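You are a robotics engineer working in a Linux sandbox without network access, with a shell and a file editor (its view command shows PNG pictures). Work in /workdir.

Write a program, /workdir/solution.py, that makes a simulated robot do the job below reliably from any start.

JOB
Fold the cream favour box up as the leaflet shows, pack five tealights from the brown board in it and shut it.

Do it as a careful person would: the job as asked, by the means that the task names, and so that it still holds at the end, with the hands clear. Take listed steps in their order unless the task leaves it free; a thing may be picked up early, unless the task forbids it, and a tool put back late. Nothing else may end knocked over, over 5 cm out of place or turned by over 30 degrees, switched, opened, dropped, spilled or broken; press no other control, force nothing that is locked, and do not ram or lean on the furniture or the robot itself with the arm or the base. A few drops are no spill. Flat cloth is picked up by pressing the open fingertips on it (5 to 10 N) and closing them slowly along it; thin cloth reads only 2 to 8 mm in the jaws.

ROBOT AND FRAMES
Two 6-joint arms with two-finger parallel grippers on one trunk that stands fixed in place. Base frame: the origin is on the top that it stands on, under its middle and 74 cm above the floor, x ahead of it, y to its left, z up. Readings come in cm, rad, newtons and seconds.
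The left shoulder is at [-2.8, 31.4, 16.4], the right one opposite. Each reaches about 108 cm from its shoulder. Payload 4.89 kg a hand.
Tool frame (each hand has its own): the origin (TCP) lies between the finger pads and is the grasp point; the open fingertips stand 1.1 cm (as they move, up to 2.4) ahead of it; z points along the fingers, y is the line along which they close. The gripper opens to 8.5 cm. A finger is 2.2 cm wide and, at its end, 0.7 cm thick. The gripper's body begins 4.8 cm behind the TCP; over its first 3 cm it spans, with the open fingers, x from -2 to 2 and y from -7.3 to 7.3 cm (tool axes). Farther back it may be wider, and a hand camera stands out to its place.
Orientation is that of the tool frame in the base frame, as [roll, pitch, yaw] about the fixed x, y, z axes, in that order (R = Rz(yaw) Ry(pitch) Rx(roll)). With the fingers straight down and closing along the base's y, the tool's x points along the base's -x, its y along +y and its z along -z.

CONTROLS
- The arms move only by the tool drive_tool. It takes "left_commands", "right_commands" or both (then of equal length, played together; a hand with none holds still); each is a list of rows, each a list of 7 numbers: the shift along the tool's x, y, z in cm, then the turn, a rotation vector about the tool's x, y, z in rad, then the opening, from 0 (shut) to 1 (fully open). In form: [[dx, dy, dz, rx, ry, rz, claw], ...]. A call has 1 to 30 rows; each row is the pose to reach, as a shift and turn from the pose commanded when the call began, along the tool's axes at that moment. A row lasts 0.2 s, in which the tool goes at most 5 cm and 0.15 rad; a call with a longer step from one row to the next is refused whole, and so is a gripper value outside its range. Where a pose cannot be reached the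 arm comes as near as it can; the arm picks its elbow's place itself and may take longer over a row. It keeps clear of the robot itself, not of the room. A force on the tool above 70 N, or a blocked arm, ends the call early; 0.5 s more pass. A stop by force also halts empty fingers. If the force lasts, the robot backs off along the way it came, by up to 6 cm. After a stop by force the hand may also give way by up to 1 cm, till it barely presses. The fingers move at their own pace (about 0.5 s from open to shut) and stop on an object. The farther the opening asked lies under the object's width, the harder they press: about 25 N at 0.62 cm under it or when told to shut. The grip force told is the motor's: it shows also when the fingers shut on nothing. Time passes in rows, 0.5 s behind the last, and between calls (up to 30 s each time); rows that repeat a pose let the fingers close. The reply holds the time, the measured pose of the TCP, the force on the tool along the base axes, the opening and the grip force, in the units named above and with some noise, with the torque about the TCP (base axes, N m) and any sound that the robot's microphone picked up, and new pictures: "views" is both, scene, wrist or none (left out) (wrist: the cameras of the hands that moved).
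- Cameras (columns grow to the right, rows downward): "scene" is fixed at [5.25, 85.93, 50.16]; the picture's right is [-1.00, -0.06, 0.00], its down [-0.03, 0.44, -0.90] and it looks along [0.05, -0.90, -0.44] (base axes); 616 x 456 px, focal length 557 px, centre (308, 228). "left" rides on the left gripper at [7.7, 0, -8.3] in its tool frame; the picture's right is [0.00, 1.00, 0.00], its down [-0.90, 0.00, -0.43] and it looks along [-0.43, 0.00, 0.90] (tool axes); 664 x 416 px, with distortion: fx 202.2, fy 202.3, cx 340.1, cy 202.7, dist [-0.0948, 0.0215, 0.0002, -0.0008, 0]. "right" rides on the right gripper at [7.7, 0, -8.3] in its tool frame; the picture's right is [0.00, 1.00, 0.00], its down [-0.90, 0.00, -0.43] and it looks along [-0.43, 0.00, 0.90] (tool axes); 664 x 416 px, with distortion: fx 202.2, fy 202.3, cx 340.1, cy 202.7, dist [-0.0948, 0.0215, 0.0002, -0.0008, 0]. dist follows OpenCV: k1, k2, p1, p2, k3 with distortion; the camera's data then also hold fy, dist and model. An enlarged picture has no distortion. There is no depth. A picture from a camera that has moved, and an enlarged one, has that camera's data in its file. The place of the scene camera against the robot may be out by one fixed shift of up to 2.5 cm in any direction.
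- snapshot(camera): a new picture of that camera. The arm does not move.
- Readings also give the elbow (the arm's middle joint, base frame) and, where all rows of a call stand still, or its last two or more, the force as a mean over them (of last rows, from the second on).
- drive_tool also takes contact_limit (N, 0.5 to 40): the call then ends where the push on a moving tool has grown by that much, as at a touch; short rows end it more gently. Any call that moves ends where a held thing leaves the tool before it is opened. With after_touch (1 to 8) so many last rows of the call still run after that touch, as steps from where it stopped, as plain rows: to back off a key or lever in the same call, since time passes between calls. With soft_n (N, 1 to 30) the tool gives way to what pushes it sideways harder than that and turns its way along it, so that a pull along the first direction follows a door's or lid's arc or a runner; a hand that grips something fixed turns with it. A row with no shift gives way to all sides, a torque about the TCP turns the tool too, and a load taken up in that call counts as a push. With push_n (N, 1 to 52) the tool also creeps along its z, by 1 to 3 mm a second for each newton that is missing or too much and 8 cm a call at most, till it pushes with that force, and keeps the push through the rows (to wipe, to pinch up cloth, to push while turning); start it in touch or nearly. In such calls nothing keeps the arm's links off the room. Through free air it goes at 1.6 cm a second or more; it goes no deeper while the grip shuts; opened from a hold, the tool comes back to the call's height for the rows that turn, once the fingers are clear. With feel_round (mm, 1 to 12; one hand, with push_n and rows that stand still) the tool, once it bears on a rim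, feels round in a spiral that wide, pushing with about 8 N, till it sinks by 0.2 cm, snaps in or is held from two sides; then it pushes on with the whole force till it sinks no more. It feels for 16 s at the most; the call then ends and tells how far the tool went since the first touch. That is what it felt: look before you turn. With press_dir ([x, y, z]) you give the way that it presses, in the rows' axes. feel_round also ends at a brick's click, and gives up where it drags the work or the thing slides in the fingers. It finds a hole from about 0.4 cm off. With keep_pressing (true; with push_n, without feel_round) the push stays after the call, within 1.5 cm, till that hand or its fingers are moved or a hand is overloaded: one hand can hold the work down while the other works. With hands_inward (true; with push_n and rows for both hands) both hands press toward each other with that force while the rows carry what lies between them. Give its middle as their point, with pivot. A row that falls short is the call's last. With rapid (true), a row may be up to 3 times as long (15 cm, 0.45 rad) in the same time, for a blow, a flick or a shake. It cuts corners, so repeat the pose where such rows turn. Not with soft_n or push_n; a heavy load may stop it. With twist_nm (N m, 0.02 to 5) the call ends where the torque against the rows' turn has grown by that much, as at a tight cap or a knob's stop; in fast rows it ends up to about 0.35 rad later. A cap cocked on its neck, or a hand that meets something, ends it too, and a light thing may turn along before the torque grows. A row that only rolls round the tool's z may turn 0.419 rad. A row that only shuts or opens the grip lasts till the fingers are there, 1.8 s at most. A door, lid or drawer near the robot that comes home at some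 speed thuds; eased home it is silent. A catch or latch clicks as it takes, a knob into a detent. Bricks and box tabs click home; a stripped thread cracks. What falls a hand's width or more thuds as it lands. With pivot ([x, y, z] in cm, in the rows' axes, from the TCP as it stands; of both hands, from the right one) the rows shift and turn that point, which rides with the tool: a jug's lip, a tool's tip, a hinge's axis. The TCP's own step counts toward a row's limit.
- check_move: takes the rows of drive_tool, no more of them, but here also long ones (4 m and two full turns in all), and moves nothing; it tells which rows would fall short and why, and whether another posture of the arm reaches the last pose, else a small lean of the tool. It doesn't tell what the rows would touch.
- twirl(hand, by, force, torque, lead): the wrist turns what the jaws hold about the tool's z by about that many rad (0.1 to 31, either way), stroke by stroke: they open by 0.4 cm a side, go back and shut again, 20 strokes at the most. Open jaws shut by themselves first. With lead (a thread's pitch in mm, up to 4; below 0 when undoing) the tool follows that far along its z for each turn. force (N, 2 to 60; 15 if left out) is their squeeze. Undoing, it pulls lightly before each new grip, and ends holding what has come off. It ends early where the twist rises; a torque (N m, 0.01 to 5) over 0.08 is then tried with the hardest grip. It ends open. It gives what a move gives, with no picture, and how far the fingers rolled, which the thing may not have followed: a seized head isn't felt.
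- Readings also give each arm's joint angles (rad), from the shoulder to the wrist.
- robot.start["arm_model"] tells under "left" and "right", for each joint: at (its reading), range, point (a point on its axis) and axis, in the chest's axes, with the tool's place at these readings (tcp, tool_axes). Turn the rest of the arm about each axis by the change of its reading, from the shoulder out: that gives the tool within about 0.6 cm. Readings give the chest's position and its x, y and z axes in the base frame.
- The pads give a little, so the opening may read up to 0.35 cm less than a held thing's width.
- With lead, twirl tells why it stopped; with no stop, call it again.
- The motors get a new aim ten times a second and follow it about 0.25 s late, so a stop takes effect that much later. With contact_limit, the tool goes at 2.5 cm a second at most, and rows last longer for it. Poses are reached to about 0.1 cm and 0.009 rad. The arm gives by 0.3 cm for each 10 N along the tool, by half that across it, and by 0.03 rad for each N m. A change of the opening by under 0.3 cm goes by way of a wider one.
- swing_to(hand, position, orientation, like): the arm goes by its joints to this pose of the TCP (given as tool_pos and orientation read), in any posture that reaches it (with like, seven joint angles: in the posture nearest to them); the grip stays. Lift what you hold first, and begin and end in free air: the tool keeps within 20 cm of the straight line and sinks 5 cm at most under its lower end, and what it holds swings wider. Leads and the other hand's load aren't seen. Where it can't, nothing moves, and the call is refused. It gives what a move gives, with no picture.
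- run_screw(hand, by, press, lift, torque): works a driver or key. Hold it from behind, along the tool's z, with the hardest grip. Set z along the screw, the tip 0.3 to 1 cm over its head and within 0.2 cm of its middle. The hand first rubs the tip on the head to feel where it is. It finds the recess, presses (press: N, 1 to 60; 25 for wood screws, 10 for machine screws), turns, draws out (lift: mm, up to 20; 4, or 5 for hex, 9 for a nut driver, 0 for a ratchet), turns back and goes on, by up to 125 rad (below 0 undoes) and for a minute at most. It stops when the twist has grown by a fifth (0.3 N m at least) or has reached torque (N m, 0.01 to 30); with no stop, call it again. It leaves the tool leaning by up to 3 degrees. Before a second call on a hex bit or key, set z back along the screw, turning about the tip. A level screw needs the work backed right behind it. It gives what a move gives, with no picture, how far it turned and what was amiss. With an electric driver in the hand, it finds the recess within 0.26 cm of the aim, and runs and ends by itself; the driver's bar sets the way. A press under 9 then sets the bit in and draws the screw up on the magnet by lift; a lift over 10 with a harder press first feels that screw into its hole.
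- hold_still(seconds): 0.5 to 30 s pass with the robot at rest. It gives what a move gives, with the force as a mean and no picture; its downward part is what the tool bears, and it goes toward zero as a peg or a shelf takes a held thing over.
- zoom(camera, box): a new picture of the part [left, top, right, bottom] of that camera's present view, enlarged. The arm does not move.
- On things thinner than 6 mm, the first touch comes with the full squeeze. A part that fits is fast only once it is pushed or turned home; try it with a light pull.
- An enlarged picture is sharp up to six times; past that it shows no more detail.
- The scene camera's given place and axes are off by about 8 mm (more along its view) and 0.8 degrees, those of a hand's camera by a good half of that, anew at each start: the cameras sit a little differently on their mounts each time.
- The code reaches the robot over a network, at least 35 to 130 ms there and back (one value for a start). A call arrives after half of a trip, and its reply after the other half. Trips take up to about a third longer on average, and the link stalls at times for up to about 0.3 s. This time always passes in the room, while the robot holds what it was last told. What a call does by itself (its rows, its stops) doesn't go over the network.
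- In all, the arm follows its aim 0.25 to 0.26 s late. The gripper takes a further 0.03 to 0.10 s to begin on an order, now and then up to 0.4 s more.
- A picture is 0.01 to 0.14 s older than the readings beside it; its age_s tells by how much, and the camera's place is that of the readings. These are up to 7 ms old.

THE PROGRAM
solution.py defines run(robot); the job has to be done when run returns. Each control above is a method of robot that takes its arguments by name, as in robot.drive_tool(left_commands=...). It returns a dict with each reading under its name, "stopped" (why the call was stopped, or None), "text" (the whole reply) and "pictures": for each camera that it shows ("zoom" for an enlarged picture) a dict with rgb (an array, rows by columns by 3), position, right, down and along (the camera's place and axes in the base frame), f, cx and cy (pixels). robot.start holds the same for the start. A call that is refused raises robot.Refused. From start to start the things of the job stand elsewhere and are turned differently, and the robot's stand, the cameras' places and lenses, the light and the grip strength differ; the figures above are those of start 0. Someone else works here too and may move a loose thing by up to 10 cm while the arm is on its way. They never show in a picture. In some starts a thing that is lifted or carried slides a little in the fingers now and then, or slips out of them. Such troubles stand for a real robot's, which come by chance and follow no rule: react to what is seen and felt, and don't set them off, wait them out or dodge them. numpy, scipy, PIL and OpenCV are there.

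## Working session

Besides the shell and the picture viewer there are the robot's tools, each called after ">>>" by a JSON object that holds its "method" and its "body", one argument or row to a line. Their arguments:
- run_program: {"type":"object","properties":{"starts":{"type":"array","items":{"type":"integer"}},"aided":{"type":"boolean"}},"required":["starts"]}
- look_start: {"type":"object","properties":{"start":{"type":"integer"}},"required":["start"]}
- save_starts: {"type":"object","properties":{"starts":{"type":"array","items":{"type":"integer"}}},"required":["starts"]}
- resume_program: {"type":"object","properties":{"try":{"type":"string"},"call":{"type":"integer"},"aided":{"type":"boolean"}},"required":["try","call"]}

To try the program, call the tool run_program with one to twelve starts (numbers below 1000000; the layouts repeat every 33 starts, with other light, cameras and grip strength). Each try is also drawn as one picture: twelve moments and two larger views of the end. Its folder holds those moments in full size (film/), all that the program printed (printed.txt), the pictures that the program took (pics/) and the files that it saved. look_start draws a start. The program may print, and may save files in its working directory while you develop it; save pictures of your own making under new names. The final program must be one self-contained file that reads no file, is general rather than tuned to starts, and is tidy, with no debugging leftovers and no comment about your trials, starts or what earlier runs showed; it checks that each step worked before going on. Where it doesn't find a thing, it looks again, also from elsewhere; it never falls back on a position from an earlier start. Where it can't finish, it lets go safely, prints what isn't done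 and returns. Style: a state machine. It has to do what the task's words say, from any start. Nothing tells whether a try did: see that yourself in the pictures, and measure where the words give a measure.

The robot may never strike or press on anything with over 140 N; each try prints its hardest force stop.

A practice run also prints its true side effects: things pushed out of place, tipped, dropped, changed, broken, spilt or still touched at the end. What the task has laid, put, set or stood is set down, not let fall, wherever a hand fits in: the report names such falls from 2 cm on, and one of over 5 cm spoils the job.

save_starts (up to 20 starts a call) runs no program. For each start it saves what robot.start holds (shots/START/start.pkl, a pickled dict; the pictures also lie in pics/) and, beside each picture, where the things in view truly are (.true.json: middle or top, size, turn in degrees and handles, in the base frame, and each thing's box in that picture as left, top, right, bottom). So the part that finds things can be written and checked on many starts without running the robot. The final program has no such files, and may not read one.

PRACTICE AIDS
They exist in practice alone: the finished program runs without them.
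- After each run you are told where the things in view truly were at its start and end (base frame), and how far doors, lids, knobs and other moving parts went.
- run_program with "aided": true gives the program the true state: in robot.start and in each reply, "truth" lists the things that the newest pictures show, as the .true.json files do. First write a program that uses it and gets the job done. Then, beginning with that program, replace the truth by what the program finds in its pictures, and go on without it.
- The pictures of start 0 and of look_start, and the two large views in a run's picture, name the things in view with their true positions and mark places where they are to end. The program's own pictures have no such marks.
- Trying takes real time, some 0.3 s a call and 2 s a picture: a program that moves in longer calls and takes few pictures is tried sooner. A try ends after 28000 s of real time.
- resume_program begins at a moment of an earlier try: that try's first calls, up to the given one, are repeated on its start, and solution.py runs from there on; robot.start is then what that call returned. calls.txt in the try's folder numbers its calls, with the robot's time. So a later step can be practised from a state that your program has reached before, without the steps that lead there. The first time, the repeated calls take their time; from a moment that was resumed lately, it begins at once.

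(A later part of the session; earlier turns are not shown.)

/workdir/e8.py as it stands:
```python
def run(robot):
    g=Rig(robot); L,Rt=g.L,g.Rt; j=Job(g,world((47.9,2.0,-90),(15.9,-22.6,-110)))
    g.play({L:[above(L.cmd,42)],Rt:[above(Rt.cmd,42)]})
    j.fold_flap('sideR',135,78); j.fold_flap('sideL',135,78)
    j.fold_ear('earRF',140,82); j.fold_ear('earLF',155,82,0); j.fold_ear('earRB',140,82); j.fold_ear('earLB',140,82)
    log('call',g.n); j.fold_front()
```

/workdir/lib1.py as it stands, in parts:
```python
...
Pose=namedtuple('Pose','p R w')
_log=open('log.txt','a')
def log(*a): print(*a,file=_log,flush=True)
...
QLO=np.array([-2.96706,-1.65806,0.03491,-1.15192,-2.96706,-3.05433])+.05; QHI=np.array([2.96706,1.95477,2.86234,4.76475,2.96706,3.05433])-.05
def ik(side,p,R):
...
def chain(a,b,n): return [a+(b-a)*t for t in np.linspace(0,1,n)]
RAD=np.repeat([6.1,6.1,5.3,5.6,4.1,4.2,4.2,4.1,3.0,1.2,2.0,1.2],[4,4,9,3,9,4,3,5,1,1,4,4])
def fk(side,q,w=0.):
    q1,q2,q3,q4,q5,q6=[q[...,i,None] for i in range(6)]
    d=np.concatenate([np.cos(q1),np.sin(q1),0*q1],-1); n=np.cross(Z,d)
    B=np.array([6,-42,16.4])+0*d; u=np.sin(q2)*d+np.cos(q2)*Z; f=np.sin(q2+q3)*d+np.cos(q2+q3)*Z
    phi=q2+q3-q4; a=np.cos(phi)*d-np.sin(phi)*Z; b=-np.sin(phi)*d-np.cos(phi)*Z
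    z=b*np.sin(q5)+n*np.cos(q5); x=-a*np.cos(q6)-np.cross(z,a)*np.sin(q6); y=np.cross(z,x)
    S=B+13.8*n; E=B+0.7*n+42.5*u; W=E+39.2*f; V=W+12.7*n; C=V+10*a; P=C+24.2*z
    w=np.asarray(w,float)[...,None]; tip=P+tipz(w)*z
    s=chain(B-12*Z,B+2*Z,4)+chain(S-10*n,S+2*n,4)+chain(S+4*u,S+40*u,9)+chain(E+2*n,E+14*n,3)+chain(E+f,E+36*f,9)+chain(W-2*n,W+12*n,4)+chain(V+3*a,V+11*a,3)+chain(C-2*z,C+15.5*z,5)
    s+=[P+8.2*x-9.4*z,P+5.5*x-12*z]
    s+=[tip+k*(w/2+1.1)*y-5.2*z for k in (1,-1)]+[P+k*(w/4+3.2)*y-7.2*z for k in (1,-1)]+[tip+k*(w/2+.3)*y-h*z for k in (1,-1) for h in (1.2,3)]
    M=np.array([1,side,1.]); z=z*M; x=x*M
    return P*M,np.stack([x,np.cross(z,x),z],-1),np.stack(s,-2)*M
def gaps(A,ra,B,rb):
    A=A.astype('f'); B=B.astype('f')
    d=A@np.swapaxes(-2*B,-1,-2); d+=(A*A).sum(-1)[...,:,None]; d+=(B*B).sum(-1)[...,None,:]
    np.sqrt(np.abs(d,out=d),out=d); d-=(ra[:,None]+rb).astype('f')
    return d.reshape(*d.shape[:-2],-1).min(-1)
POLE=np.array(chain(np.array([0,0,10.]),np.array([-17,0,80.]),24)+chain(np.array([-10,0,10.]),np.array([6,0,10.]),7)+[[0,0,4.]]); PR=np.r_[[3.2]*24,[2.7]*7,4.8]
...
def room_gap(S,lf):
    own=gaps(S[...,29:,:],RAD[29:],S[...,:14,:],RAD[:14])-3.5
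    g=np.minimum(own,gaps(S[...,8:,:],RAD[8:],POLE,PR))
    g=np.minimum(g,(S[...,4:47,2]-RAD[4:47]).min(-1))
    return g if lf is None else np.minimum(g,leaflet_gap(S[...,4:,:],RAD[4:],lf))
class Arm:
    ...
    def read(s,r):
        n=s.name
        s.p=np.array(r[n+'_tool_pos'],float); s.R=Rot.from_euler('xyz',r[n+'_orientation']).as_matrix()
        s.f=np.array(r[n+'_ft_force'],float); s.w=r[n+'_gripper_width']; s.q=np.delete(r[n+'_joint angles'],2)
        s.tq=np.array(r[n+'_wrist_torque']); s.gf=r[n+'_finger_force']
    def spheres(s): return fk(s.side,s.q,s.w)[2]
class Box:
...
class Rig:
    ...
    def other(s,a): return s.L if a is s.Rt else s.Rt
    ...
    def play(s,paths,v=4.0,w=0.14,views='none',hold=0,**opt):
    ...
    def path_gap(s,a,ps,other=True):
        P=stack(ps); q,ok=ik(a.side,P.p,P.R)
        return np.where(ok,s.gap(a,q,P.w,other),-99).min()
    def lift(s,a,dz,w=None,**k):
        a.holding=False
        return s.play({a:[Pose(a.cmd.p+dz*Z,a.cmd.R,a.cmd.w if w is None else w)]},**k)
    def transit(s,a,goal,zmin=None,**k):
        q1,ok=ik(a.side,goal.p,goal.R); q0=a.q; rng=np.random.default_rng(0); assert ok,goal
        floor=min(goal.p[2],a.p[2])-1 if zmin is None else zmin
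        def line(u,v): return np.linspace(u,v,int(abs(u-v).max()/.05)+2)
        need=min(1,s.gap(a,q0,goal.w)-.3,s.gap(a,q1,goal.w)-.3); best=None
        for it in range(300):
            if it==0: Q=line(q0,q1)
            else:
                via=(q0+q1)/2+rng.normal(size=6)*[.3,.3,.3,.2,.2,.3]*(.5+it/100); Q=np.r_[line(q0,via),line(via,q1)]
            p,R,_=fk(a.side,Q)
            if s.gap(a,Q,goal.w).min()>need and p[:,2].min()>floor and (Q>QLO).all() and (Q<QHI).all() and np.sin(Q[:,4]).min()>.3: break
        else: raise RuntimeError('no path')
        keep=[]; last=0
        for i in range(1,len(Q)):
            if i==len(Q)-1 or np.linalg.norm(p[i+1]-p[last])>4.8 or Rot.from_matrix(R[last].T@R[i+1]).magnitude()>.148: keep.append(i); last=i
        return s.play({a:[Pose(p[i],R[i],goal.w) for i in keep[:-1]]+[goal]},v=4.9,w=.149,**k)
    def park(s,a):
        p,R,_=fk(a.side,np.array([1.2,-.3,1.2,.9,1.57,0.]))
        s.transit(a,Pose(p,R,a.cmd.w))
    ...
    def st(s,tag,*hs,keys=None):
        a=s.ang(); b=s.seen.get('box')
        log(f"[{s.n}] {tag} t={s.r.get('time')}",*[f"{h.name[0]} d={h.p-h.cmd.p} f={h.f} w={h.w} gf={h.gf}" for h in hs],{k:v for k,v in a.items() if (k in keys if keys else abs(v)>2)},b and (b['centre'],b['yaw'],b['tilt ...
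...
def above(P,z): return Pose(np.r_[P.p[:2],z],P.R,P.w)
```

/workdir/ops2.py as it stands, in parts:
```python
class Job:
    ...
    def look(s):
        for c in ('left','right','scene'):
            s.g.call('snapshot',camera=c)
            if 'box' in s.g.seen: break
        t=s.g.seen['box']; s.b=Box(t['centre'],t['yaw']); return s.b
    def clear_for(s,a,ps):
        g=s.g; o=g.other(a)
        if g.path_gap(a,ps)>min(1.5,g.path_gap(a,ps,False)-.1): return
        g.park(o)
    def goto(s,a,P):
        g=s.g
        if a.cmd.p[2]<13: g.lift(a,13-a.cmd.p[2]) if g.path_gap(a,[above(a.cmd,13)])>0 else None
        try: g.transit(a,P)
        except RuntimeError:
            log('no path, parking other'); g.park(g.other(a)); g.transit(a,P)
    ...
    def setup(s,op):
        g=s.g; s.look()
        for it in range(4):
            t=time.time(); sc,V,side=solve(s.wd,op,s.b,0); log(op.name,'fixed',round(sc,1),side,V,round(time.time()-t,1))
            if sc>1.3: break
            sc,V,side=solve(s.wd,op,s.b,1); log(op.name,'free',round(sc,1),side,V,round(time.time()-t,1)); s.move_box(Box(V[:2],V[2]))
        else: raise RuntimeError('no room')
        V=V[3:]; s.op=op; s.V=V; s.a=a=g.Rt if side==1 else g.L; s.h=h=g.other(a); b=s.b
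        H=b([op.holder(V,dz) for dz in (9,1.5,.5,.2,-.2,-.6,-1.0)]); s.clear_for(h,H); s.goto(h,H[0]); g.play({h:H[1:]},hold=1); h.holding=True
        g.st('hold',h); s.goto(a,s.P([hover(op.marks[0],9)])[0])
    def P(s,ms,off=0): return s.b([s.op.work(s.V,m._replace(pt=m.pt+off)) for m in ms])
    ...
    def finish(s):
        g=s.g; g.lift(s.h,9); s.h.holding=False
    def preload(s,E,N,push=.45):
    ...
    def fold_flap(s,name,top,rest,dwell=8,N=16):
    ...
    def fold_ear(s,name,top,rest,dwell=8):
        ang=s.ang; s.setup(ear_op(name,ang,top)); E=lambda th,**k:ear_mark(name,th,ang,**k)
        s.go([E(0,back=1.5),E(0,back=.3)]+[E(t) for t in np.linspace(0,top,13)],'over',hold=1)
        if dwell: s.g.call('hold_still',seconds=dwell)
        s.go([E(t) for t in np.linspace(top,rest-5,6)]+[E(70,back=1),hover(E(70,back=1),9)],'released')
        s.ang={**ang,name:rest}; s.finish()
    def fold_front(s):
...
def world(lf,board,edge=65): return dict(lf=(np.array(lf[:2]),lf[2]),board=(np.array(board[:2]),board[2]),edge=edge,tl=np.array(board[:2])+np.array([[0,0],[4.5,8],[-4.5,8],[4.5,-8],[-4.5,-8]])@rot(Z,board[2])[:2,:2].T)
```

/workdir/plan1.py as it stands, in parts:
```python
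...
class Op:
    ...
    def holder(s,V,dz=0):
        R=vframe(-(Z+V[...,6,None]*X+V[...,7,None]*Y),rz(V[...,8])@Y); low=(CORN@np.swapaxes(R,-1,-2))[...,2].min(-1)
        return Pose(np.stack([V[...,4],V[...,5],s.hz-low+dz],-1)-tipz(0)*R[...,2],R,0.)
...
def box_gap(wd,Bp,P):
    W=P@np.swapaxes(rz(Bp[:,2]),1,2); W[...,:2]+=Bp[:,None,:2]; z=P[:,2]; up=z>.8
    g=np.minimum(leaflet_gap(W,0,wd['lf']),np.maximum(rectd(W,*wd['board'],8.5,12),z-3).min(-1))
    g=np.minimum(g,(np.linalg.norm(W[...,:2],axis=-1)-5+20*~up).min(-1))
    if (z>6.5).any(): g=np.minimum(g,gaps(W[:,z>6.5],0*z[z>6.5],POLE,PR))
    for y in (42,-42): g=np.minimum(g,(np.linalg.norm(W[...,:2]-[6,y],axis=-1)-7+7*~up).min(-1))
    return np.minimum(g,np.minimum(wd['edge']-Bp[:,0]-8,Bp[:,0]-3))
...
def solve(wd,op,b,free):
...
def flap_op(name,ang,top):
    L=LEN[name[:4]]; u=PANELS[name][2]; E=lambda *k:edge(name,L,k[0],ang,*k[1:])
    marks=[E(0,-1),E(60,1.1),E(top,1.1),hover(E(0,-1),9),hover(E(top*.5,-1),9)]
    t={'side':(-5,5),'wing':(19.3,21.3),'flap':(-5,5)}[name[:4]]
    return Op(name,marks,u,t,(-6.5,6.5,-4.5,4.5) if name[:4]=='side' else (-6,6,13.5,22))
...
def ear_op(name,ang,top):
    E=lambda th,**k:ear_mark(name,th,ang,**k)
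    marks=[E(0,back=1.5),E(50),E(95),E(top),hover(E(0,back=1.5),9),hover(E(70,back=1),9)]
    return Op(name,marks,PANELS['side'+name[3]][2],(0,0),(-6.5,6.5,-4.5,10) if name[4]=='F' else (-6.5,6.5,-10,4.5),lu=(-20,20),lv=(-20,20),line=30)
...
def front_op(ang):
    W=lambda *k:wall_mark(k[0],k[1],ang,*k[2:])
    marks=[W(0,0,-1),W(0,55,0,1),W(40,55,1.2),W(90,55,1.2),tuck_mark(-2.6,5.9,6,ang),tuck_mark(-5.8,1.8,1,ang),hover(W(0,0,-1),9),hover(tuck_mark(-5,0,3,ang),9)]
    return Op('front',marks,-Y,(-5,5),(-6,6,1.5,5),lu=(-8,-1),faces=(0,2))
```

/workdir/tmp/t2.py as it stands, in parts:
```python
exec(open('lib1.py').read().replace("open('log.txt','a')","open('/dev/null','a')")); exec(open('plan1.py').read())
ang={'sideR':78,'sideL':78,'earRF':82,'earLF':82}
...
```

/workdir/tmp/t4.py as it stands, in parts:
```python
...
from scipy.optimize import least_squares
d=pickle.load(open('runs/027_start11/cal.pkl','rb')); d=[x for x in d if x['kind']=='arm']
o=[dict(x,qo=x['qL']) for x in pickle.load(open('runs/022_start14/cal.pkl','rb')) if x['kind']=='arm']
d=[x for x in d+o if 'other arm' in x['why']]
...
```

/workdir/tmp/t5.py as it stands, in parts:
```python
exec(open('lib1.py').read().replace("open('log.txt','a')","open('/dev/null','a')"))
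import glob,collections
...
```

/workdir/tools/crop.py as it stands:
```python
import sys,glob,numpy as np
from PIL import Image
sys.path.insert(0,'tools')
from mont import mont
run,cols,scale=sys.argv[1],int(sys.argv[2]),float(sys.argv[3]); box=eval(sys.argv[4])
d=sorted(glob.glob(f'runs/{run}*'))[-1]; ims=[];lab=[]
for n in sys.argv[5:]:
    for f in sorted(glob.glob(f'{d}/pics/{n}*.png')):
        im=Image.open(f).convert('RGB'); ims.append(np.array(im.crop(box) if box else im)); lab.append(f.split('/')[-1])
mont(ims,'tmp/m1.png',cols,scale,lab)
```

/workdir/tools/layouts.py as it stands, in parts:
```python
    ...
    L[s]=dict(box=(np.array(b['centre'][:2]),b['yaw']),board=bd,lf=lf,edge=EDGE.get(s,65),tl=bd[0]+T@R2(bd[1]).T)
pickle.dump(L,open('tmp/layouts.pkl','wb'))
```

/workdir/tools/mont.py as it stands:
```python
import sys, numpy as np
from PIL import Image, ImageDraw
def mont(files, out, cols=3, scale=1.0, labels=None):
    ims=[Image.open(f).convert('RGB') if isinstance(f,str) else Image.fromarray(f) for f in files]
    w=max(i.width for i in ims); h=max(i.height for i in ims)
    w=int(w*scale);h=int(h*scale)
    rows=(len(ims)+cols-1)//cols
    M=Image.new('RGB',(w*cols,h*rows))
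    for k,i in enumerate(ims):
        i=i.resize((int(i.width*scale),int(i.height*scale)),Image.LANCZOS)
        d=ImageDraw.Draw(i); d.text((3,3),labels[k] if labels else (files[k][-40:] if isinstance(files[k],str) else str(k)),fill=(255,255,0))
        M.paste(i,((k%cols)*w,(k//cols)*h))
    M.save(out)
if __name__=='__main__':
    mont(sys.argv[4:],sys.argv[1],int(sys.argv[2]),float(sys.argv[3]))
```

```bash
cd /workdir; python - <<'E'
s=open('lib1.py').read()
s=s.replace("RAD=np.repeat([6.1,6.1,5.3,5.6,4.1,4.2,4.2,4.1,3.0,1.2,2.0,1.2],[4,4,9,3,9,4,3,5,1,1,4,4])",
"RAD=np.repeat([10.4,8.3,8.3,5.5,8,8.2,7,5.2,4.6,6.4,4.6,4.4,3.8,4.6,4.1,2.7,1.2,2.0,1.2],[2,2,4,7,2,3,3,1,3,4,2,2,1,2,3,1,1,4,4])")
s=s.replace("chain(B-12*Z,B+2*Z,4)","chain(B-10*Z,B+2*Z,4)").replace("S[...,:14,:],RAD[:14])-3.5","S[...,:14,:],RAD[:14])").replace("own=gaps(S[...,29:,:],RAD[29:]","own=gaps(S[...,32:,:],RAD[32:]")
open('lib1.py','w').write(s)
E
cat > tmp/t6.py <<'E'
exec(open('lib1.py').read().replace("open('log.txt','a')","open('/dev/null','a')"))
import glob,collections
d=sum((pickle.load(open(f'runs/{r}/cal.pkl','rb')) for r in ('022_start14','027_start11','028_start11')),[])
res=collections.defaultdict(list)
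for x in d:
    if 'meet' not in x['why']: continue
    q,ok=ik(1,x['p'],x['R']); SR=fk(1,q,0.)[2]; SL=fk(-1,x.get('qo',x.get('qL')),0.)[2]
    o=[(SL,RAD,0),(SR[:14],RAD[:14],32),(POLE,PR,8)]; best=[]
    for k,(S,r,a) in enumerate(o):
        D=np.linalg.norm(S[:,None]-SR[a:],axis=-1)-r[:,None]-RAD[a:]; i,j=np.unravel_index(D.argmin(),D.shape); best.append((round(float(D.min()),1),k,int(i),int(j+a)))
    res[(x['kind'],x['why'][19:])].append(min(best))
for k,v in sorted(res.items()): v.sort(); print(k,len(v),[v[int(len(v)*f)][0] for f in (0,.25,.5,.75)],v[-5:])
E
python tmp/t6.py; cat tmp/study.py
```

```text
('arm', 'the other arm') 336 [-5.7, -2.6, -1.4, -1.0] [(0.2, 0, 35, 32), (0.3, 0, 36, 32), (0.5, 0, 36, 32), (0.5, 0, 37, 32), (0.7, 0, 37, 39)]
('base', 'the other arm') 1 [-0.1, -0.1, -0.1, -0.1] [(-0.1, 0, 7, 49)]
('base', "the robot's body") 53 [-6.7, -1.5, 0.3, 1.5] [(2.0, 1, 6, 32), (2.1, 1, 6, 32), (2.2, 1, 6, 32), (2.2, 1, 6, 32), (2.3, 1, 6, 32)]
('pole', 'the other arm') 9 [-2.2, -1.6, -1.0, 0.7] [(-1.0, 0, 10, 41), (-0.2, 0, 7, 39), (0.7, 0, 19, 37), (0.8, 0, 19, 36), (1.8, 0, 15, 34)]
('pole', "the robot's body") 51 [-4.8, -2.6, -1.9, -0.8] [(-0.2, 2, 1, 45), (-0.2, 2, 5, 45), (-0.2, 2, 7, 32), (0.1, 2, 5, 40), (0.1, 2, 8, 32)]
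('tip', 'the other arm') 196 [-3.0, -0.6, -0.2, 0.2] [(1.1, 0, 15, 47), (1.2, 0, 16, 47), (1.2, 0, 22, 43), (1.4, 0, 15, 47), (2.0, 0, 32, 49)]
exec(open('../lib1.py').read())
import sys
LAY=pickle.load(open('layouts.pkl','rb'))
def rz(a):
    c,s=cosd(a),sind(a); o=0*c; return np.stack([np.stack([c,-s,o],-1),np.stack([s,c,o],-1),np.stack([o,o,o+1],-1)],-2)
def vframe(z,y):
    z=unit(z); y=unit(y-z*(y*z).sum(-1,keepdims=True)); return np.stack([np.cross(y,z),y,z],-1)
def grid(x0,x1,y0,y1): 
    xs=np.linspace(x0,x1,int((x1-x0)/3)+2); ys=np.linspace(y0,y1,int((y1-y0)/3)+2)
    return [(x,y) for x in xs for y in ys if x in (x0,x1) or y in (y0,y1)]
def both(x0,x1,y0,y1): return grid(x0,x1,y0,y1)+grid(-x1,-x0,y0,y1)
LID=grid(-8.7,8.7,6.7,24.3)+grid(-7,7,24.3,28.7)+both(8.2,12.2,16,23.5); FRONT=grid(-8.7,8.7,-18.2,-6.7); BODY=grid(-9.6,9.6,-7,7)
def one(s,x0,x1,y0,y1): return grid(*sorted((s*x0,s*x1)),y0,y1)
OPS={}
for s in (1,-1):
    OPS[f'side{s:+}']=dict(pts=[(s*14.6,0,0),(s*11.8,0,3.2),(s*6.3,0,3.2)],along=(0,1,0),t=(-5.5,5.5),d=(s,0,0),hold=(-6,6,-4.5,4.5),line=5,flat=LID+FRONT+(one(-s,8.7,13.9,-12.2,12.2)),up=one(s,6,13.9,-12.2,12.2))
for s in (1,-1):
  for e in (-1,1):
    OPS[f'ear{s:+}{e:+}']=dict(pts=[(s*11,e*10.5,3),(s*5,e*9,3),(s*5.5,e*3.4,3)],along=(0,0,0),t=(0,1),d=(s,0,0),hold=(-6,6,-3,21) if e<0 else (-6,6,-15,3),flat=LID+FRONT,up=grid(-9.6,9.6,-12.2,12.2),free=1)
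OPS['front']=dict(pts=[(0,-18.8,0),(0,-14,8),(0,-5.5,9),(0,-3,4)],along=(1,0,0),t=(-6,6),d=(0,-1,0),hold=(-4,4,1,4),flat=LID,up=BODY+FRONT,line=6)
for s in (1,-1):
    OPS[f'wing{s:+}']=dict(pts=[(s*12.9,20,0),(s*10,20,2.5),(s*5,20,1)],along=(0,1,0),t=(-1,2),d=(s,0,0),hold=(-6,6,14,22),line=5,flat=LID,up=BODY+one(s,8.2,12.2,14,23.5))
OPS['flap']=dict(pts=[(0,29.4,0),(0,26,2.5),(0,21,1)],along=(1,0,0),t=(-5,5),d=(0,1,0),hold=(-3,3,8,18),line=5,flat=LID,up=BODY+grid(-8.7,8.7,14,28.7))
OPS['lid']=dict(pts=[(0,25,0),(0,17,13),(0,-1,6)],along=(1,0,0),t=(-6,6),d=(0,1,0),hold=(-4,4,-6.5,-6),line=6,flat=LID[:1],up=BODY+grid(-8.7,8.7,7,24.3),hz=5.3)
def rectd(P,c,yaw,hx,hy):
    L=abs((P-c)@rot(Z,yaw)[:2,:2])-[hx,hy]; return (np.linalg.norm(np.maximum(L,0),axis=-1)+np.minimum(L.max(-1),0)).min(-1)
def score(op,lay,side,V,board=True):
    bx,by,yaw,t,lu,lv,k,hx,hy,psi,beta=V.T; B=rz(yaw); c=np.stack([bx,by,0*bx],-1); W=lambda p:(B@np.asarray(p,float)[...,None])[...,0]
    fl=c[:,None,:2]+np.array(op['flat'])@np.swapaxes(B[:,:2,:2],1,2); up=c[:,None,:2]+np.array(op['up'])@np.swapaxes(B[:,:2,:2],1,2); al=np.concatenate([fl,up],1)
    g=np.minimum(rectd(al,*lay['lf'],21,9.65)+.5,np.linalg.norm(up,axis=-1).min(-1)-4.5)
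    if board: g=np.minimum(g,rectd(al,*lay['board'],8.5,12)+.5)
    for y in (42,-42): g=np.minimum(g,np.minimum(np.linalg.norm(up-[6,y],axis=-1).min(-1)-6.5,np.linalg.norm(fl-[6,y],axis=-1).min(-1)-2))
    g=np.minimum(g,np.minimum(lay['edge']-bx-7,bx-4))
    d=np.array(op['d'],float); e=np.cross(Z,d)
    R=B@vframe(-(Z+np.tan(np.radians(lu))[:,None]*d+np.tan(np.radians(lv))[:,None]*e),rz(90*np.floor(k))@d)
    Hl=rz(psi)@Rot.from_euler('y',beta[:,None],degrees=True).as_matrix()@frame(-Z,Y); H=B@Hl
    hp=np.stack([hx,hy,0*hx+op.get('hz',.3)],-1)
    q,ok=ik(-side,c+W(hp)-H[...,2]*2,H); SH=fk(-side,q,5+0*bx)[2]; g=np.minimum(g,np.where(ok,room_gap(SH,lay['lf']),-20))
    TL=np.c_[lay['tl'],np.full(5,1.5)]
    for p in op['pts']:
        p=np.array(p)+t[:,None]*op['along']
        q,ok=ik(side,c+W(p)-R[...,2]*2.4,R); S=fk(side,q,0*bx)[2]
        g=np.minimum.reduce([g,np.where(ok,room_gap(S,lay['lf']),-20),gaps(S,RAD,SH,RAD)])
        if board: g=np.minimum(g,gaps(S,RAD,TL,np.full(5,2.5))+1)
    if 'line' in op: g=np.minimum(g,3+op['line']-abs((hp-p)@e))
    return g
def solve(op,lay,board=True):
    c,yaw=lay['box']; best=(-99,); rng=np.random.default_rng(0); h=op['hold']
    lo=np.array([4,-32,yaw-50,op['t'][0],-25 if op.get('free') else -10,-25,0,h[0],h[2],-180,-35]); hi=np.array([32,32,yaw+50,op['t'][1],30,25,3.999,h[1],h[3],180,35])
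    if board: lo[1],hi[1]=(-5,32) if c[1]>0 else (-32,5)
    for side in (1,-1):
        V=rng.uniform(lo,hi,(1200,11)); E=np.zeros((0,11)); es=np.zeros(0)
        for it in range(12):
            V=np.r_[E,V]; sc=np.r_[es,score(op,lay,side,V[len(E):],board)]; i=np.argsort(-sc)[:40]; E,es=V[i],sc[i]
            if es[0]>3: break
            n=400; V=np.clip(E[rng.integers(0,40,n)]+rng.normal(size=(n,11))*(hi-lo)*.13*.85**it*(rng.random((n,11))<.5),lo,hi)
        if es[0]>best[0]: best=(es[0],side,E[0])
        if es[0]>3: break
    return best
if __name__=='__main__':
  print(list(OPS))
  for s in map(int,sys.argv[2:]):
    print(s,' '.join(f'{min(solve(op,LAY[s],sys.argv[1]=="1")[0],3):5.1f}' for op in OPS.values()),flush=True)
```

```bash
cd /workdir; sed -i 's/RAD=np.repeat(\[10.4,8.3,8.3,/RAD=np.repeat([10.4,10.4,8.3,/' lib1.py; python tmp/t6.py | grep base; python - <<'E'
s=open('/workdir/lib1.py').read()
a=s.index("    def transit(s,a,goal"); b=s.index("    def park(s,a)")
s=s[:a]+'''    def route(s,a,q1,w,margin=3.):
        q0=a.q; rng=np.random.default_rng(s.n)
        def line(u,v): return np.linspace(u,v,int(abs(u-v).max()/.04)+2)
        def clear(Q):
            S=fk(a.side,Q,w+0*Q[:,0])[2]
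            return np.minimum.reduce([room_gap(S,s.lf),gaps(S,RAD,s.other(a).spheres(),RAD),(S[:,29:,2]-RAD[29:]).min(-1)-6])
        g0,g1=clear(np.array([q0,q1]))
        def good(Q): return (clear(Q)>np.minimum.reduce([margin+0*Q[:,0],g0-.3+4*abs(Q-q0).max(1),g1-.3+4*abs(Q-q1).max(1)]))&(Q>QLO-.04).all(1)&(Q<QHI+.04).all(1)&(np.sin(Q[:,4])>.28)
        if good(line(q0,q1)).all(): return line(q0,q1)
        trees=[[[q0]],[[q1]]]
        for it in range(600):
            A,B=trees[it%2],trees[1-it%2]; near=lambda T,q:min(T,key=lambda p:abs(p[-1]-q).sum())
            q=A[rng.integers(len(A))][-1]+rng.normal(size=6)*[.4,.3,.3,.3,.2,.4]; p=near(A,q); Q=line(p[-1],q); n=np.cumprod(good(Q)).sum()
            if n<3: continue
            A.append(p+[Q[n-1]]); o=near(B,Q[n-1])
            if good(line(Q[n-1],o[-1])).all(): P=(A[-1]+o[::-1])[::1 if it%2==0 else -1]; break
        else: return None
        out=[P[0]]; i=0
        while i<len(P)-1:
            i=next((j for j in range(len(P)-1,i+1,-1) if good(line(P[i],P[j])).all()),i+1); out.append(P[i])
        return np.concatenate([line(u,v) for u,v in zip(out,out[1:])])
    def transit(s,a,goal,**k):
        q1,ok=ik(a.side,goal.p,goal.R); assert ok,goal
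        for margin in (3,1.5):
            Q=s.route(a,q1,max(goal.w,a.w),margin)
            if Q is not None: break
        else: raise RuntimeError('no path')
        p,R,_=fk(a.side,Q); keep=[]; last=0
        for i in range(1,len(Q)):
            if i==len(Q)-1 or np.linalg.norm(p[i+1]-p[last])>4.8 or Rot.from_matrix(R[last].T@R[i+1]).magnitude()>.148: keep.append(i); last=i
        r=s.play({a:[Pose(p[i],R[i],goal.w) for i in keep[:-1]]+[goal]},v=4.9,w=.149,**k)
        assert np.linalg.norm(a.p-goal.p)<1,'transit fell short'
        return r
'''+s[b:]
open('/workdir/lib1.py','w').write(s)
s=open('/workdir/plan1.py').read()
s=s.replace("(np.linalg.norm(W[...,:2]-[6,y],axis=-1)-7+7*~up).min(-1))","(np.linalg.norm(W[...,:2]-[6,y],axis=-1)-10.8+11*(z<2)).min(-1))")
open('/workdir/plan1.py','w').write(s)
E
cat > tmp/seq.py <<'E'
import sys
exec(open('lib1.py').read().replace("open('log.txt','a')","open('/dev/null','a')")); exec(open('plan1.py').read())
LAY=pickle.load(open('tmp/layouts.pkl','rb'))
for n in map(int,sys.argv[1:]):
    l=LAY[n]; wd=dict(lf=l['lf'],board=l['board'],edge=l['edge'],tl=np.array(l['tl'])); b=Box(*l['box']); ang={}; out=[]; t=time.time()
    for name in ('sideR','sideL','earRF','earLF','earRB','earLB','front','wingR','wingL','flap'):
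        op=front_op(ang) if name=='front' else ear_op(name,ang,140) if name[0]=='e' else flap_op(name,ang,135 if name[0]=='s' else 160)
        sc,V,side=solve(wd,op,b,0); m=''
        if sc<1.3: sc,V,side=solve(wd,op,b,1); b=Box(V[:2],V[2]); m='(%d,%d,%d)'%tuple(V[:3])
        out.append(f'{sc:.1f}{m}'); ang={**ang,**({name:80} if name!='front' else dict(front=90,top=90,inner=90,sideL=90,sideR=90))}
    print(n,'(%d,%d,%d)'%(*l['box'][0],l['box'][1]),*out,round(time.time()-t),flush=True)
E
export OMP_NUM_THREADS=1; (timeout 550 python tmp/seq.py 11 22 0 1 14 > tmp/s1.txt 2>&1 &) ; timeout 550 python tmp/seq.py 28 30 6 5 2 > tmp/s2.txt 2>&1; sleep 20; cat tmp/s1.txt tmp/s2.txt
```

```text
('base', 'the other arm') 1 [-0.1, -0.1, -0.1, -0.1] [(-0.1, 0, 7, 49)]
('base', "the robot's body") 53 [-6.7, -1.6, 0.2, 1.5] [(2.0, 1, 6, 32), (2.1, 1, 6, 32), (2.2, 1, 6, 32), (2.2, 1, 6, 32), (2.3, 1, 6, 32)]
11 (13,22,3) 2.4 2.3(21,19,14) 2.5 2.4 2.5 2.5 2.3 2.3(25,17,-12) 2.3(24,22,-31) 2.5 34
22 (5,20,-155) 1.7 2.3(5,20,-184) 2.4(4,19,-180) 1.5 2.5 2.5 2.0(7,14,-227) 1.3 2.1(17,22,-210) 2.1(19,23,-260) 73
0 (14,17,-170) 2.0 2.0 2.0 2.0 2.3(18,15,-196) 2.5 2.3 2.3(24,21,-207) 2.5 2.1 34
1 (18,16,149) 1.3 1.3 2.3(18,19,128) 2.5 2.5 2.5 2.3 2.4 2.3(24,24,144) 2.0 28
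14 (17,-19,-3) 2.2 2.1 2.2 2.3(20,-19,-36) 2.5 2.5 2.0(21,-8,-54) 2.5 2.5 2.4 44
28 (3,21,143) 2.3(6,13,150) 2.5 2.4 2.5 2.5 2.4(9,15,159) 2.1(5,15,126) 2.1 2.0(16,18,79) 2.5 56
30 (9,27,-7) 1.7 2.3(11,20,17) 2.5 1.5 2.4(14,15,5) 2.5 2.3 2.2(14,5,14) 2.5 2.3(15,6,44) 55
6 (8,20,-144) 2.4 2.3(13,19,-159) 2.5 2.3 1.7 2.5 2.1(5,16,-127) 2.5 2.4 2.4 28
5 (18,28,15) 2.3 2.3(18,22,36) 2.5 2.5 1.9 2.4 2.2 2.2(25,18,-1) 2.3(25,22,-29) 2.5 40
2 (16,24,165) 2.3(11,20,194) 2.4 2.4 2.0 2.3(17,20,171) 2.5 2.2(19,19,157) 2.3(23,23,159) 2.4(23,24,150) 2.4 53
```

```bash
cd /workdir; cat > tmp/t7.py <<'E'
exec(open('lib1.py').read().replace("open('log.txt','a')","open('/dev/null','a')"))
d=[x for x in pickle.load(open('runs/022_start14/cal.pkl','rb')) if x['kind']=='base' and 'body' in x['why']]
q=np.array([ik(1,x['p'],x['R'])[0] for x in d]); S=fk(1,q,0*q[:,0])[2]
for H in (10,14,18,22,26,30):
  for r in (10.4,):
    h=np.linalg.norm(S[:,20:,:2]-[6,-42],axis=-1)-r; v=S[:,20:,2]-H
    D=np.hypot(np.maximum(h,0),np.maximum(v,0))+np.minimum(np.maximum(h,v),0)-RAD[20:]
    print(H,np.percentile(D.min(1),[0,10,25,50,75,90,100]),np.bincount(D.argmin(1)+20).nonzero()[0])
D=np.linalg.norm(S[:,:14,None]-S[:,None,23:],axis=-1)-RAD[:14,None]-RAD[23:]
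for k in range(0,53,3): print(q[k],D[k].min().round(1),np.unravel_index(D[k].argmin(),D[k].shape)[0],np.unravel_index(D[k].argmin(),D[k].shape)[1]+23,S[k,32])
E
python tmp/t7.py
```

```text
10 [-0.95  1.19  2.88  6.25  7.37  9.57 12.45] [29 40 41 43 44 45 46 47 49]
14 [-1.56  0.09  2.23  3.9   6.58  7.35  8.45] [29 40 41 43 44 45 46 47 49]
18 [-2.09 -0.86  0.36  2.59  4.45  5.68  7.83] [29 41 45 46 47 49]
22 [-3.59 -2.24 -0.72  1.02  2.88  4.08  5.64] [27 28 29 41 45 46 47 49]
26 [-5.69 -4.88 -3.67 -0.96  0.66  1.5   4.69] [27 28 29 41 45 46 49]
30 [-7.67 -7.52 -6.86 -4.24 -2.19  0.03  1.88] [27 28 29 49]
[ 0.   -0.56  2.63  1.6   1.23  0.7 ] 1.0 7 46 [ 17.84 -29.29  33.48]
[-0.63 -0.72  2.72  2.01  1.7   0.36] -1.3 3 29 [ 19.62 -36.23  31.88]
[-0.43 -0.31  2.79  2.93  1.74 -0.94] -3.3 3 29 [ 21.39 -35.04  25.92]
[-0.28 -0.98  2.76  1.87  1.54 -1.62] -2.9 3 29 [ 12.46 -30.66  31.86]
[-0.69 -0.09  2.79  3.15  1.55 -2.1 ] -3.0 3 29 [ 24.02 -40.47  23.21]
[ 0.04  0.1   2.79  3.17  1.15 -1.51] -2.6 3 29 [ 19.38 -28.71  20.71]
[-0.64 -0.57  2.78  2.44  1.59 -1.58] -3.4 3 29 [ 20.37 -36.84  28.73]
[-0.7  -0.58  2.73  1.8   1.88 -1.47] -1.4 3 29 [ 21.41 -38.33  30.42]
[-0.76 -0.61  2.69  1.92  1.65  0.03] -1.6 6 41 [ 21.91 -39.58  32.16]
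[-0.22 -0.49  2.78  2.22  1.57 -0.25] -3.3 3 29 [ 18.   -31.7   27.93]
[-0.68 -1.03  2.67  1.64  1.71 -2.11] 0.1 5 45 [ 16.1  -33.85  35.48]
[-0.29 -0.92  2.72  2.01  1.66  0.2 ] -1.3 3 29 [ 13.78 -31.07  33.27]
[ 0.27 -0.4   2.62  1.71  1.48 -0.2 ] -1.6 6 41 [ 16.86 -25.83  31.85]
[-0.35 -0.58  2.78  2.51  1.36 -1.83] -3.3 3 29 [ 18.28 -32.98  28.85]
[-0.89 -0.64  2.6   1.59  1.76 -1.15] -0.0 3 41 [ 22.7  -42.51  35.71]
[ 0.29 -0.5   2.78  1.92  2.04 -1.52] -3.2 3 29 [ 11.26 -27.14  28.18]
[-0.8  -0.48  2.66  1.74  1.5  -1.45] 1.2 3 28 [ 23.84 -42.19  31.53]Traceback (most recent call last):
  File "/workdir/tmp/t7.py", line 10, in <module>
    for k in range(0,53,3): print(q[k],D[k].min().round(1),np.unravel_index(D[k].argmin(),D[k].shape)[0],np.unravel_index(D[k].argmin(),D[k].shape)[1]+23,S[k,32])
                                  ~^^^
IndexError: index 51 is out of bounds for axis 0 with size 49
```

```bash
cd /workdir; python - <<'E'
s=open('lib1.py').read()
s=s.replace("own=gaps(S[...,32:,:],RAD[32:],S[...,:14,:],RAD[:14])","own=np.minimum(gaps(S[...,32:,:],RAD[32:],S[...,:14,:],RAD[:14]),gaps(S[...,29:31,:],RAD[29:31],S[...,:4,:],RAD[:4])+2)")
open('lib1.py','w').write(s)
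s=open('ops2.py').read()
s=s.replace("""        g.st('hold',h);""","""        g.play({h:[h.cmd._replace(p=h.cmd.p-Z*np.clip((36-h.f[2])/30,-.3,.7))]},hold=1,v=.4)
        g.st('hold',h);""")
s=s.replace("""        g=s.g; g.lift(s.h,9); s.h.holding=False""","""        g=s.g; g.play({s.h:s.b([s.op.holder(s.V,dz) for dz in (.3,2)])}); s.h.holding=False; g.park(s.a); g.play({s.h:s.b([s.op.holder(s.V,9)])})""")
s=s.replace("""        if g.path_gap(a,ps)>min(1.5,g.path_gap(a,ps,False)-.1): return""","""        if g.path_gap(a,ps)>min(4,g.path_gap(a,ps,False)-.1): return""")
s=s.replace("""        if a.cmd.p[2]<13: g.lift(a,13-a.cmd.p[2]) if g.path_gap(a,[above(a.cmd,13)])>0 else None
""","")
s=s.replace("for c in ('left','right','scene'):","for c in ('scene','left','right'):")
open('ops2.py','w').write(s)
s=open('e8.py').read()
s=s[:s.index("def run")]+'''def run(robot):
    g=Rig(robot); L,Rt=g.L,g.Rt; j=Job(g,world((47.9,2.0,-90),(15.9,-22.6,-110)))
    g.play({L:[above(L.cmd,42)],Rt:[above(Rt.cmd,42)]})
    j.fold_flap('sideR',135,78); j.fold_flap('sideL',135,78)
    j.fold_ear('earRF',145,82); j.fold_ear('earLF',145,82); j.fold_ear('earRB',145,82); j.fold_ear('earLB',145,82)
    log('call',g.n); j.fold_front()
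'''
open('e8.py','w').write(s)
E
cat lib1.py plan1.py ops2.py e8.py > solution.py
```

```text
(no output)
```

>>> {"method": "run_program", "body": {
  "starts": [11],
  "aided": true
}}

```text
start 11: the program ran to its end; ended at 346 s after 122 calls; force stops 0; side effects: none; picture: runs/029_start11/film.png
truly, at the start (base frame, cm): cream favour box middle [13.4, 22.5, 0.2], turned 3.0 degrees; tealight middle [6.8, -24.2, 1.9], turned -127.0 degrees; cream favour box inside top [13.4, 22.6, 0.3], turned 3.0 degrees; tealight middle [9.9, -15.7, 1.9], turned -144.0 degrees; tealight middle [21.9, -29.6, 1.9], turned -76.0 degrees; tealight middle [24.9, -21.1, 1.9], turned -93.0 degrees; box leaflet middle [47.9, 2.0, 13.3], turned -90.0 degrees; cream favour box right front ear middle [25.2, 13.9, 0.2], turned to -0.0 degrees (shut 90.0, open 0.0); brown board middle [15.9, -22.6, 0.5], turned -110.0 degrees; cream favour box inner wall middle [14.3, 7.2, 0.2], turned to 0.0 degrees (shut 90.0, open 0.0); cream favour box wall top middle [14.1, 10.2, 0.2], turned to -0.0 degrees (shut 90.0, open 0.0); cream favour box right side middle [24.7, 23.1, 0.2], turned to -0.0 degrees (shut 90.0, open 0.0)
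truly, at the end (base frame, cm): cream favour box middle [23.1, 12.4, 0.2], turned 18.0 degrees; tealight middle [6.8, -24.2, 1.9], turned -127.0 degrees; cream favour box inside top [23.0, 12.6, 0.3], turned 18.0 degrees; tealight middle [9.9, -15.7, 1.9], turned -144.0 degrees; tealight middle [21.9, -29.6, 1.9], turned -76.0 degrees; tealight middle [24.9, -21.1, 1.9], turned -93.0 degrees; tealight middle [15.9, -22.6, 1.9], turned -110.0 degrees; cream favour box right back ear middle [27.5, 20.8, 3.6], turned to 83.4 degrees (shut 90.0, open 0.0); cream favour box left back ear middle [14.5, 16.6, 3.7], turned to 83.9 degrees (shut 90.0, open 0.0); cream favour box right side middle [32.1, 15.3, 2.7], turned to 71.0 degrees (shut 90.0, open 0.0); cream favour box back wall middle [20.2, 21.3, 0.2], turned to 0.1 degrees (shut 90.0, open 0.0); cream favour box right front ear middle [31.5, 8.2, 3.6], turned to 84.2 degrees (shut 90.0, open 0.0); cream favour box left side middle [13.9, 9.5, 2.6], turned to 68.8 degrees (shut 90.0, open 0.0); cream favour box left front ear middle [18.6, 3.9, 3.7], turned to 81.5 degrees (shut 90.0, open 0.0); cream favour box front wall middle [25.9, 3.5, 0.3], turned to 2.3 degrees (shut 90.0, open 0.0); cream favour box lid middle [17.5, 29.7, 0.2], turned to -0.1 degrees (shut 90.0, open 0.0)
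truly, parts that move: cream favour box right front ear turns from 90 (shut) to 0 (open) degrees: -0 at the start, -0 to 143 on the way, 84.2 at the end; cream favour box inner wall turns from 90 (shut) to 0 (open) degrees: 0 at the start, 0 to 41.5 on the way, 16.8 at the end; cream favour box wall top turns from 90 (shut) to 0 (open) degrees: -0 at the start, -0 to 24 on the way, 5.9 at the end; cream favour box right side turns from 90 (shut) to 0 (open) degrees: -0 at the start, -0 to 133.6 on the way, 71 at the end; cream favour box left side turns from 90 (shut) to 0 (open) degrees: -0 at the start, -0 to 128.6 on the way, 68.8 at the end; cream favour box left front ear turns from 90 (shut) to 0 (open) degrees: -0 at the start, -0 to 138.6 on the way, 81.5 at the end; cream favour box front wall turns from 90 (shut) to 0 (open) degrees: -0 at the start, -1 to 2.3 on the way, 2.3 at the end; cream favour box left back ear turns from 90 (shut) to 0 (open) degrees: 0 at the start, 0 to 142.6 on the way, 83.9 at the end
```

```bash
cd /workdir; cat $(ls -d runs/* | tail -1)/log.txt | cut -c1-170
```

```text
sideR fixed 2.4 1 [ 13.4   22.5    3.    -3.26  -5.27 -21.12   3.77  -6.36  -1.2   -0.11  -0.37  75.4 ] 0.3
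[5] hold t=9.0 l d=[ 0.05 -0.06  0.98] f=[-2.1  7.3 36.3] w=0.0 gf=28.9 {} ([13.4, 22.5, 0.2], 3.0, 0)
  [9] preload f [13.   0.3  0.2] w 0.02 hf [-2.7  5.3 36.1] {} [13.4, 22.4, 0.2]
  [10] stroke1 f [12.6 -3.9  4. ] w 0.02 hf [-5.   5.2 36.1] {'Rside': 33.1} [13.4, 22.4, 0.2]
  [11] rest f [-0.8  0.2  0.1] w 0.02 hf [-5.   5.1 35.2] {'Rside': 11.0} [13.4, 22.4, 0.2]
  [12] stroke2 f [ 9.8 -3.   6.6] w 0.02 hf [-3.8  4.3 35.9] {'Rside': 49.6} [13.4, 22.4, 0.2]
  [13] over f [ 2.  -0.1  1.4] w 0.02 hf [-3.4  4.8 35.3] {'Rside': 133.1} [13.4, 22.4, 0.2]
  [15] released f [ 0.3  0.9 -0.3] w 0.02 hf [-4.   3.6 35.5] {'Rside': 78.7} [13.4, 22.4, 0.2]
sideL fixed -1.5 1 [13.4  22.4   3.   -4.28 -2.   -0.67  0.74  1.49 -4.36  0.59 -0.2  87.89] 3.4
sideL free 2.3 1 [ 21.83  19.34   5.73  -4.93  -6.87   9.99   3.52   5.37  -4.32   0.01   0.21 -92.19] 7.5
moved right 3.0 want [21.83 19.34  0.  ] 6 got [21.9 19.6  0. ] 6.0
sideL fixed 2.4 1 [ 21.9   19.6    6.    -3.87  -5.46  25.     3.4    4.33   0.62   0.13   0.15 -84.26] 0.4
[30] hold t=91.0 l d=[0.04 0.02 1.12] f=[-7.6  3.  35.9] w=0.0 gf=28.5 {'Rside': 78.7} ([21.9, 19.6, 0.1], 6.0, 0)
  [33] preload f [7.8 2.2 2.2] w 0.0 hf [-4.2  2.3 35.6] {} [22.0, 19.6, 0.1]
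  [34] stroke1 f [8.  3.  1.2] w 0.0 hf [ 0.3  3.5 34.5] {'Lside': 31.3} [22.2, 19.5, 0.1]
  [35] rest f [0.6 1.  0.4] w 0.0 hf [-0.1  2.  34. ] {'Lside': 10.1} [22.2, 19.5, 0.1]
  [36] stroke2 f [10.   3.4  6.7] w 0.0 hf [-0.2  2.3 34. ] {'Lside': 47.6} [22.2, 19.5, 0.1]
  [37] over f [ 1.2 -2.   2.7] w 0.0 hf [-0.2  2.5 33.7] {'Lside': 127.8} [22.2, 19.5, 0.1]
  [39] released f [-0.2  0.   0. ] w 0.0 hf [-0.4  3.  34.5] {'Lside': 75.6} [22.2, 19.5, 0.1]
earRF fixed 2.5 1 [ 22.1   19.5    6.     0.    -8.84 -10.99   2.97   1.57   8.67   0.32  -0.06 130.27] 0.4
[47] hold t=136.6 l d=[0.12 0.03 0.94] f=[-6.2  6.1 35.2] w=0.0 gf=29.0 {'Rside': 78.6, 'Lside': 75.5} ([22.1, 19.5, 0.1], 6.0, 0)
  [49] over f [-0.3  0.2  0.7] w 0.0 hf [-7.4  6.1 35.1] {'Rfront ear': 143.0, 'Rside': 75.4} [21.9, 19.6, 0.2]
  [51] released f [-0.1 -1.1 -0.3] w 0.0 hf [-7.2  5.7 36.2] {'Rfront ear': 84.4, 'Rside': 72.4} [22.0, 19.5, 0.2]
earLF fixed 2.4 1 [ 22.    19.5    6.     0.   -19.36  17.82   1.12   0.66   6.72   0.49   0.25 119.14] 0.4
[58] hold t=166.9 l d=[0.05 0.11 0.88] f=[-5.5  2.7 38.5] w=0.0 gf=31.6 {'Rside': 72.4, 'Lside': 75.4, 'Rfront ear': 84.4} ([22.0, 19.5, 0.1], 6.0, 0)
  [60] over f [-0.3  0.3  0.7] w 0.0 hf [-3.5  1.8 37.4] {'Lfront ear': 138.6, 'Lside': 71.7} [22.0, 19.5, 0.1]
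  [62] released f [-0.5  0.4  0.1] w 0.0 hf [-3.9  2.3 38.2] {'Lfront ear': 81.6} [22.0, 19.5, 0.1]
earRB fixed 2.5 1 [  22.     19.5     6.      0.     13.29   -1.      2.65   -4.03   -2.2    -0.31   -0.13 -130.45] 1.0
[70] hold t=205.2 l d=[0.03 0.   1.15] f=[-3.8  8.9 40.1] w=0.0 gf=28.9 {'Lfront ear': 81.6, 'Lside': 70.7, 'Rfront ear': 84.4, 'Rside': 72.4} ([22.0, 19.5, 0.1], 6.0, 0)
  [72] over f [-0.8  1.   0.9] w 0.0 hf [-2.7  7.9 39.4] {'Rback ear': 142.0} [22.0, 19.5, 0.1]
  [74] released f [0.9 0.9 0.1] w 0.0 hf [-3.2  6.1 39.8] {'Rback ear': 83.6} [22.0, 19.4, 0.1]
earLB fixed 0.7 -1 [ 22.    19.4    6.     0.   -10.44  20.     1.16  -2.09 -10.     0.06  -0.22 133.67] 3.3
earLB free 2.3 1 [  23.09   12.36   18.35    0.      3.65   10.46    0.93    3.07   -0.55    0.39   -0.2  -160.63] 6.5
moved right 3.0 want [23.09 12.36  0.  ] 18 got [22.8 12.4  0. ] 18.0
earLB fixed 2.5 1 [ 22.8   12.4   18.     0.     4.57  11.44   0.22   2.55   0.23   0.36  -0.25 -87.85] 0.7
[88] hold t=269.9 l d=[0.07 0.07 1.04] f=[-7.4  5.4 37.3] w=0.0 gf=28.7 {'Rside': 71.0, 'Rfront ear': 84.2, 'Rback ear': 83.5, 'Lside': 75.8, 'Lfront ear': 81.5} ([22.8, 
  [91] over f [-0.6 -0.   0.5] w 0.0 hf [-5.8  4.8 37.9] {'Lback ear': 142.6} [22.9, 12.3, 0.1]
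  [93] released f [-0.1  0.4  0.4] w 0.0 hf [-6.3  3.4 35.9] {'Lback ear': 83.9, 'Lside': 68.8} [22.9, 12.3, 0.1]
call 96
front fixed 2.3 1 [  22.9    12.3    18.     -3.08   -6.57    9.59    1.8     0.5     3.32    0.31    0.08 -127.39] 3.9
[100] hold t=307.5 l d=[-0.01 -0.04  0.95] f=[-8.8  2.  34.4] w=0.0 gf=28.7 {'Rback ear': 83.4, 'Lback ear': 83.9, 'Rside': 71.0, 'Lside': 68.8, 'Rfront ear': 84.2, 'Lfro
  [103] preload f [15.1  0.4  6. ] w 0.0 hf [-7.3  2.5 34.8] {} [22.9, 12.3, 0.1]
  [104] stroke1 f [12.4 -2.6  2.2] w 0.0 hf [-6.5  3.8 34.8] {'inner wall': 12.2, 'wall top': 12.2} [22.9, 12.4, 0.1]
  [105] stroke1 f [ 8.4 -4.2  4.3] w 0.0 hf [-7.4  4.2 34.4] {'inner wall': 21.4, 'wall top': 24.0} [22.9, 12.4, 0.1]
  [106] rest f [0.8 0.5 0.1] w 0.0 hf [-7.   3.9 34.6] {'inner wall': 5.7, 'wall top': 7.0} [22.9, 12.4, 0.1]
  [107] stroke2 f [13.9 -5.5 16. ] w 0.0 hf [-5.  13.4 33.9] {'inner wall': 41.5, 'wall top': 17.6} [23.0, 12.6, 0.1]
  [108] rise f [-0.8  0.7  0.4] w 0.0 hf [-6.  11.6 32.8] {'inner wall': 16.8, 'wall top': 5.9, 'front wall': 2.2} [23.0, 12.6, 0.1]
  [109] rise f [0.2 0.2 0. ] w 0.0 hf [-4.9 10.4 33.1] {} [23.0, 12.6, 0.1]
  [110] up f [ 0.8 -0.2 -0.4] w 0.0 hf [-5.5 10.5 34.5] {} [23.0, 12.5, 0.1]
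  [111] over f [-0.5  0.6  0.2] w 0.0 hf [-4.7  9.6 34.2] {} [23.0, 12.5, 0.1]
  [112] open f [ 0.2 -0.1 -0.2] w 6.06 hf [-4.3  7.7 33. ] {} [23.0, 12.5, 0.1]
  [113] catch f [-0.5 -0.7 -0.1] w 4.31 hf [-4.1  7.9 33.6] {'Lfront ear': 85.2} [23.0, 12.5, 0.1]
  [114] tuck f [-0.3  0.7  0. ] w 3.04 hf [-3.7  7.1 33.2] {'Lfront ear': 87.2} [23.0, 12.5, 0.1]
  [115] tuck f [ 0.5 -1.2 -0.1] w 1.62 hf [-3.7  8.  33.6] {} [23.0, 12.5, 0.1]
  [116] tuck f [0.2 0.4 0.5] w 0.99 hf [-3.9  7.2 33.9] {} [23.0, 12.5, 0.1]
  [118] let go f [ 0.3 -0.9  0.1] w 3.01 hf [-3.4  3.9 33.1] {'Lfront ear': 81.6} [23.1, 12.4, 0.1]
  [119] done f [ 0.  -1.3 -0.4] w 3.01 hf [-2.2  4.3 32.8] {} [23.1, 12.4, 0.1]
```

```bash
cd /workdir; ls runs/029_start11/pics | grep png | tail -34 | tr '\n' ' '
```

```text
121_right.png 125_scene.png 131_left.png 131_right.png 132_left.png 132_right.png 134_left.png 134_right.png 135_left.png 135_right.png 136_left.png 136_right.png 137_left.png 137_right.png 138_left.png 138_right.png 139_left.png 139_right.png 140_left.png 140_right.png 141_left.png 141_right.png 142_left.png 142_right.png 143_left.png 143_right.png 145_left.png 145_right.png 146_left.png 146_right.png 148_left.png 148_right.png 149_left.png 149_right.png 
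```

```bash
cd /workdir; python tools/crop.py 029 3 1.2 "(160,100,520,400)" 132_r 134_r 135_r 136_r 137_r 138_r
```

```text
(no output)
```

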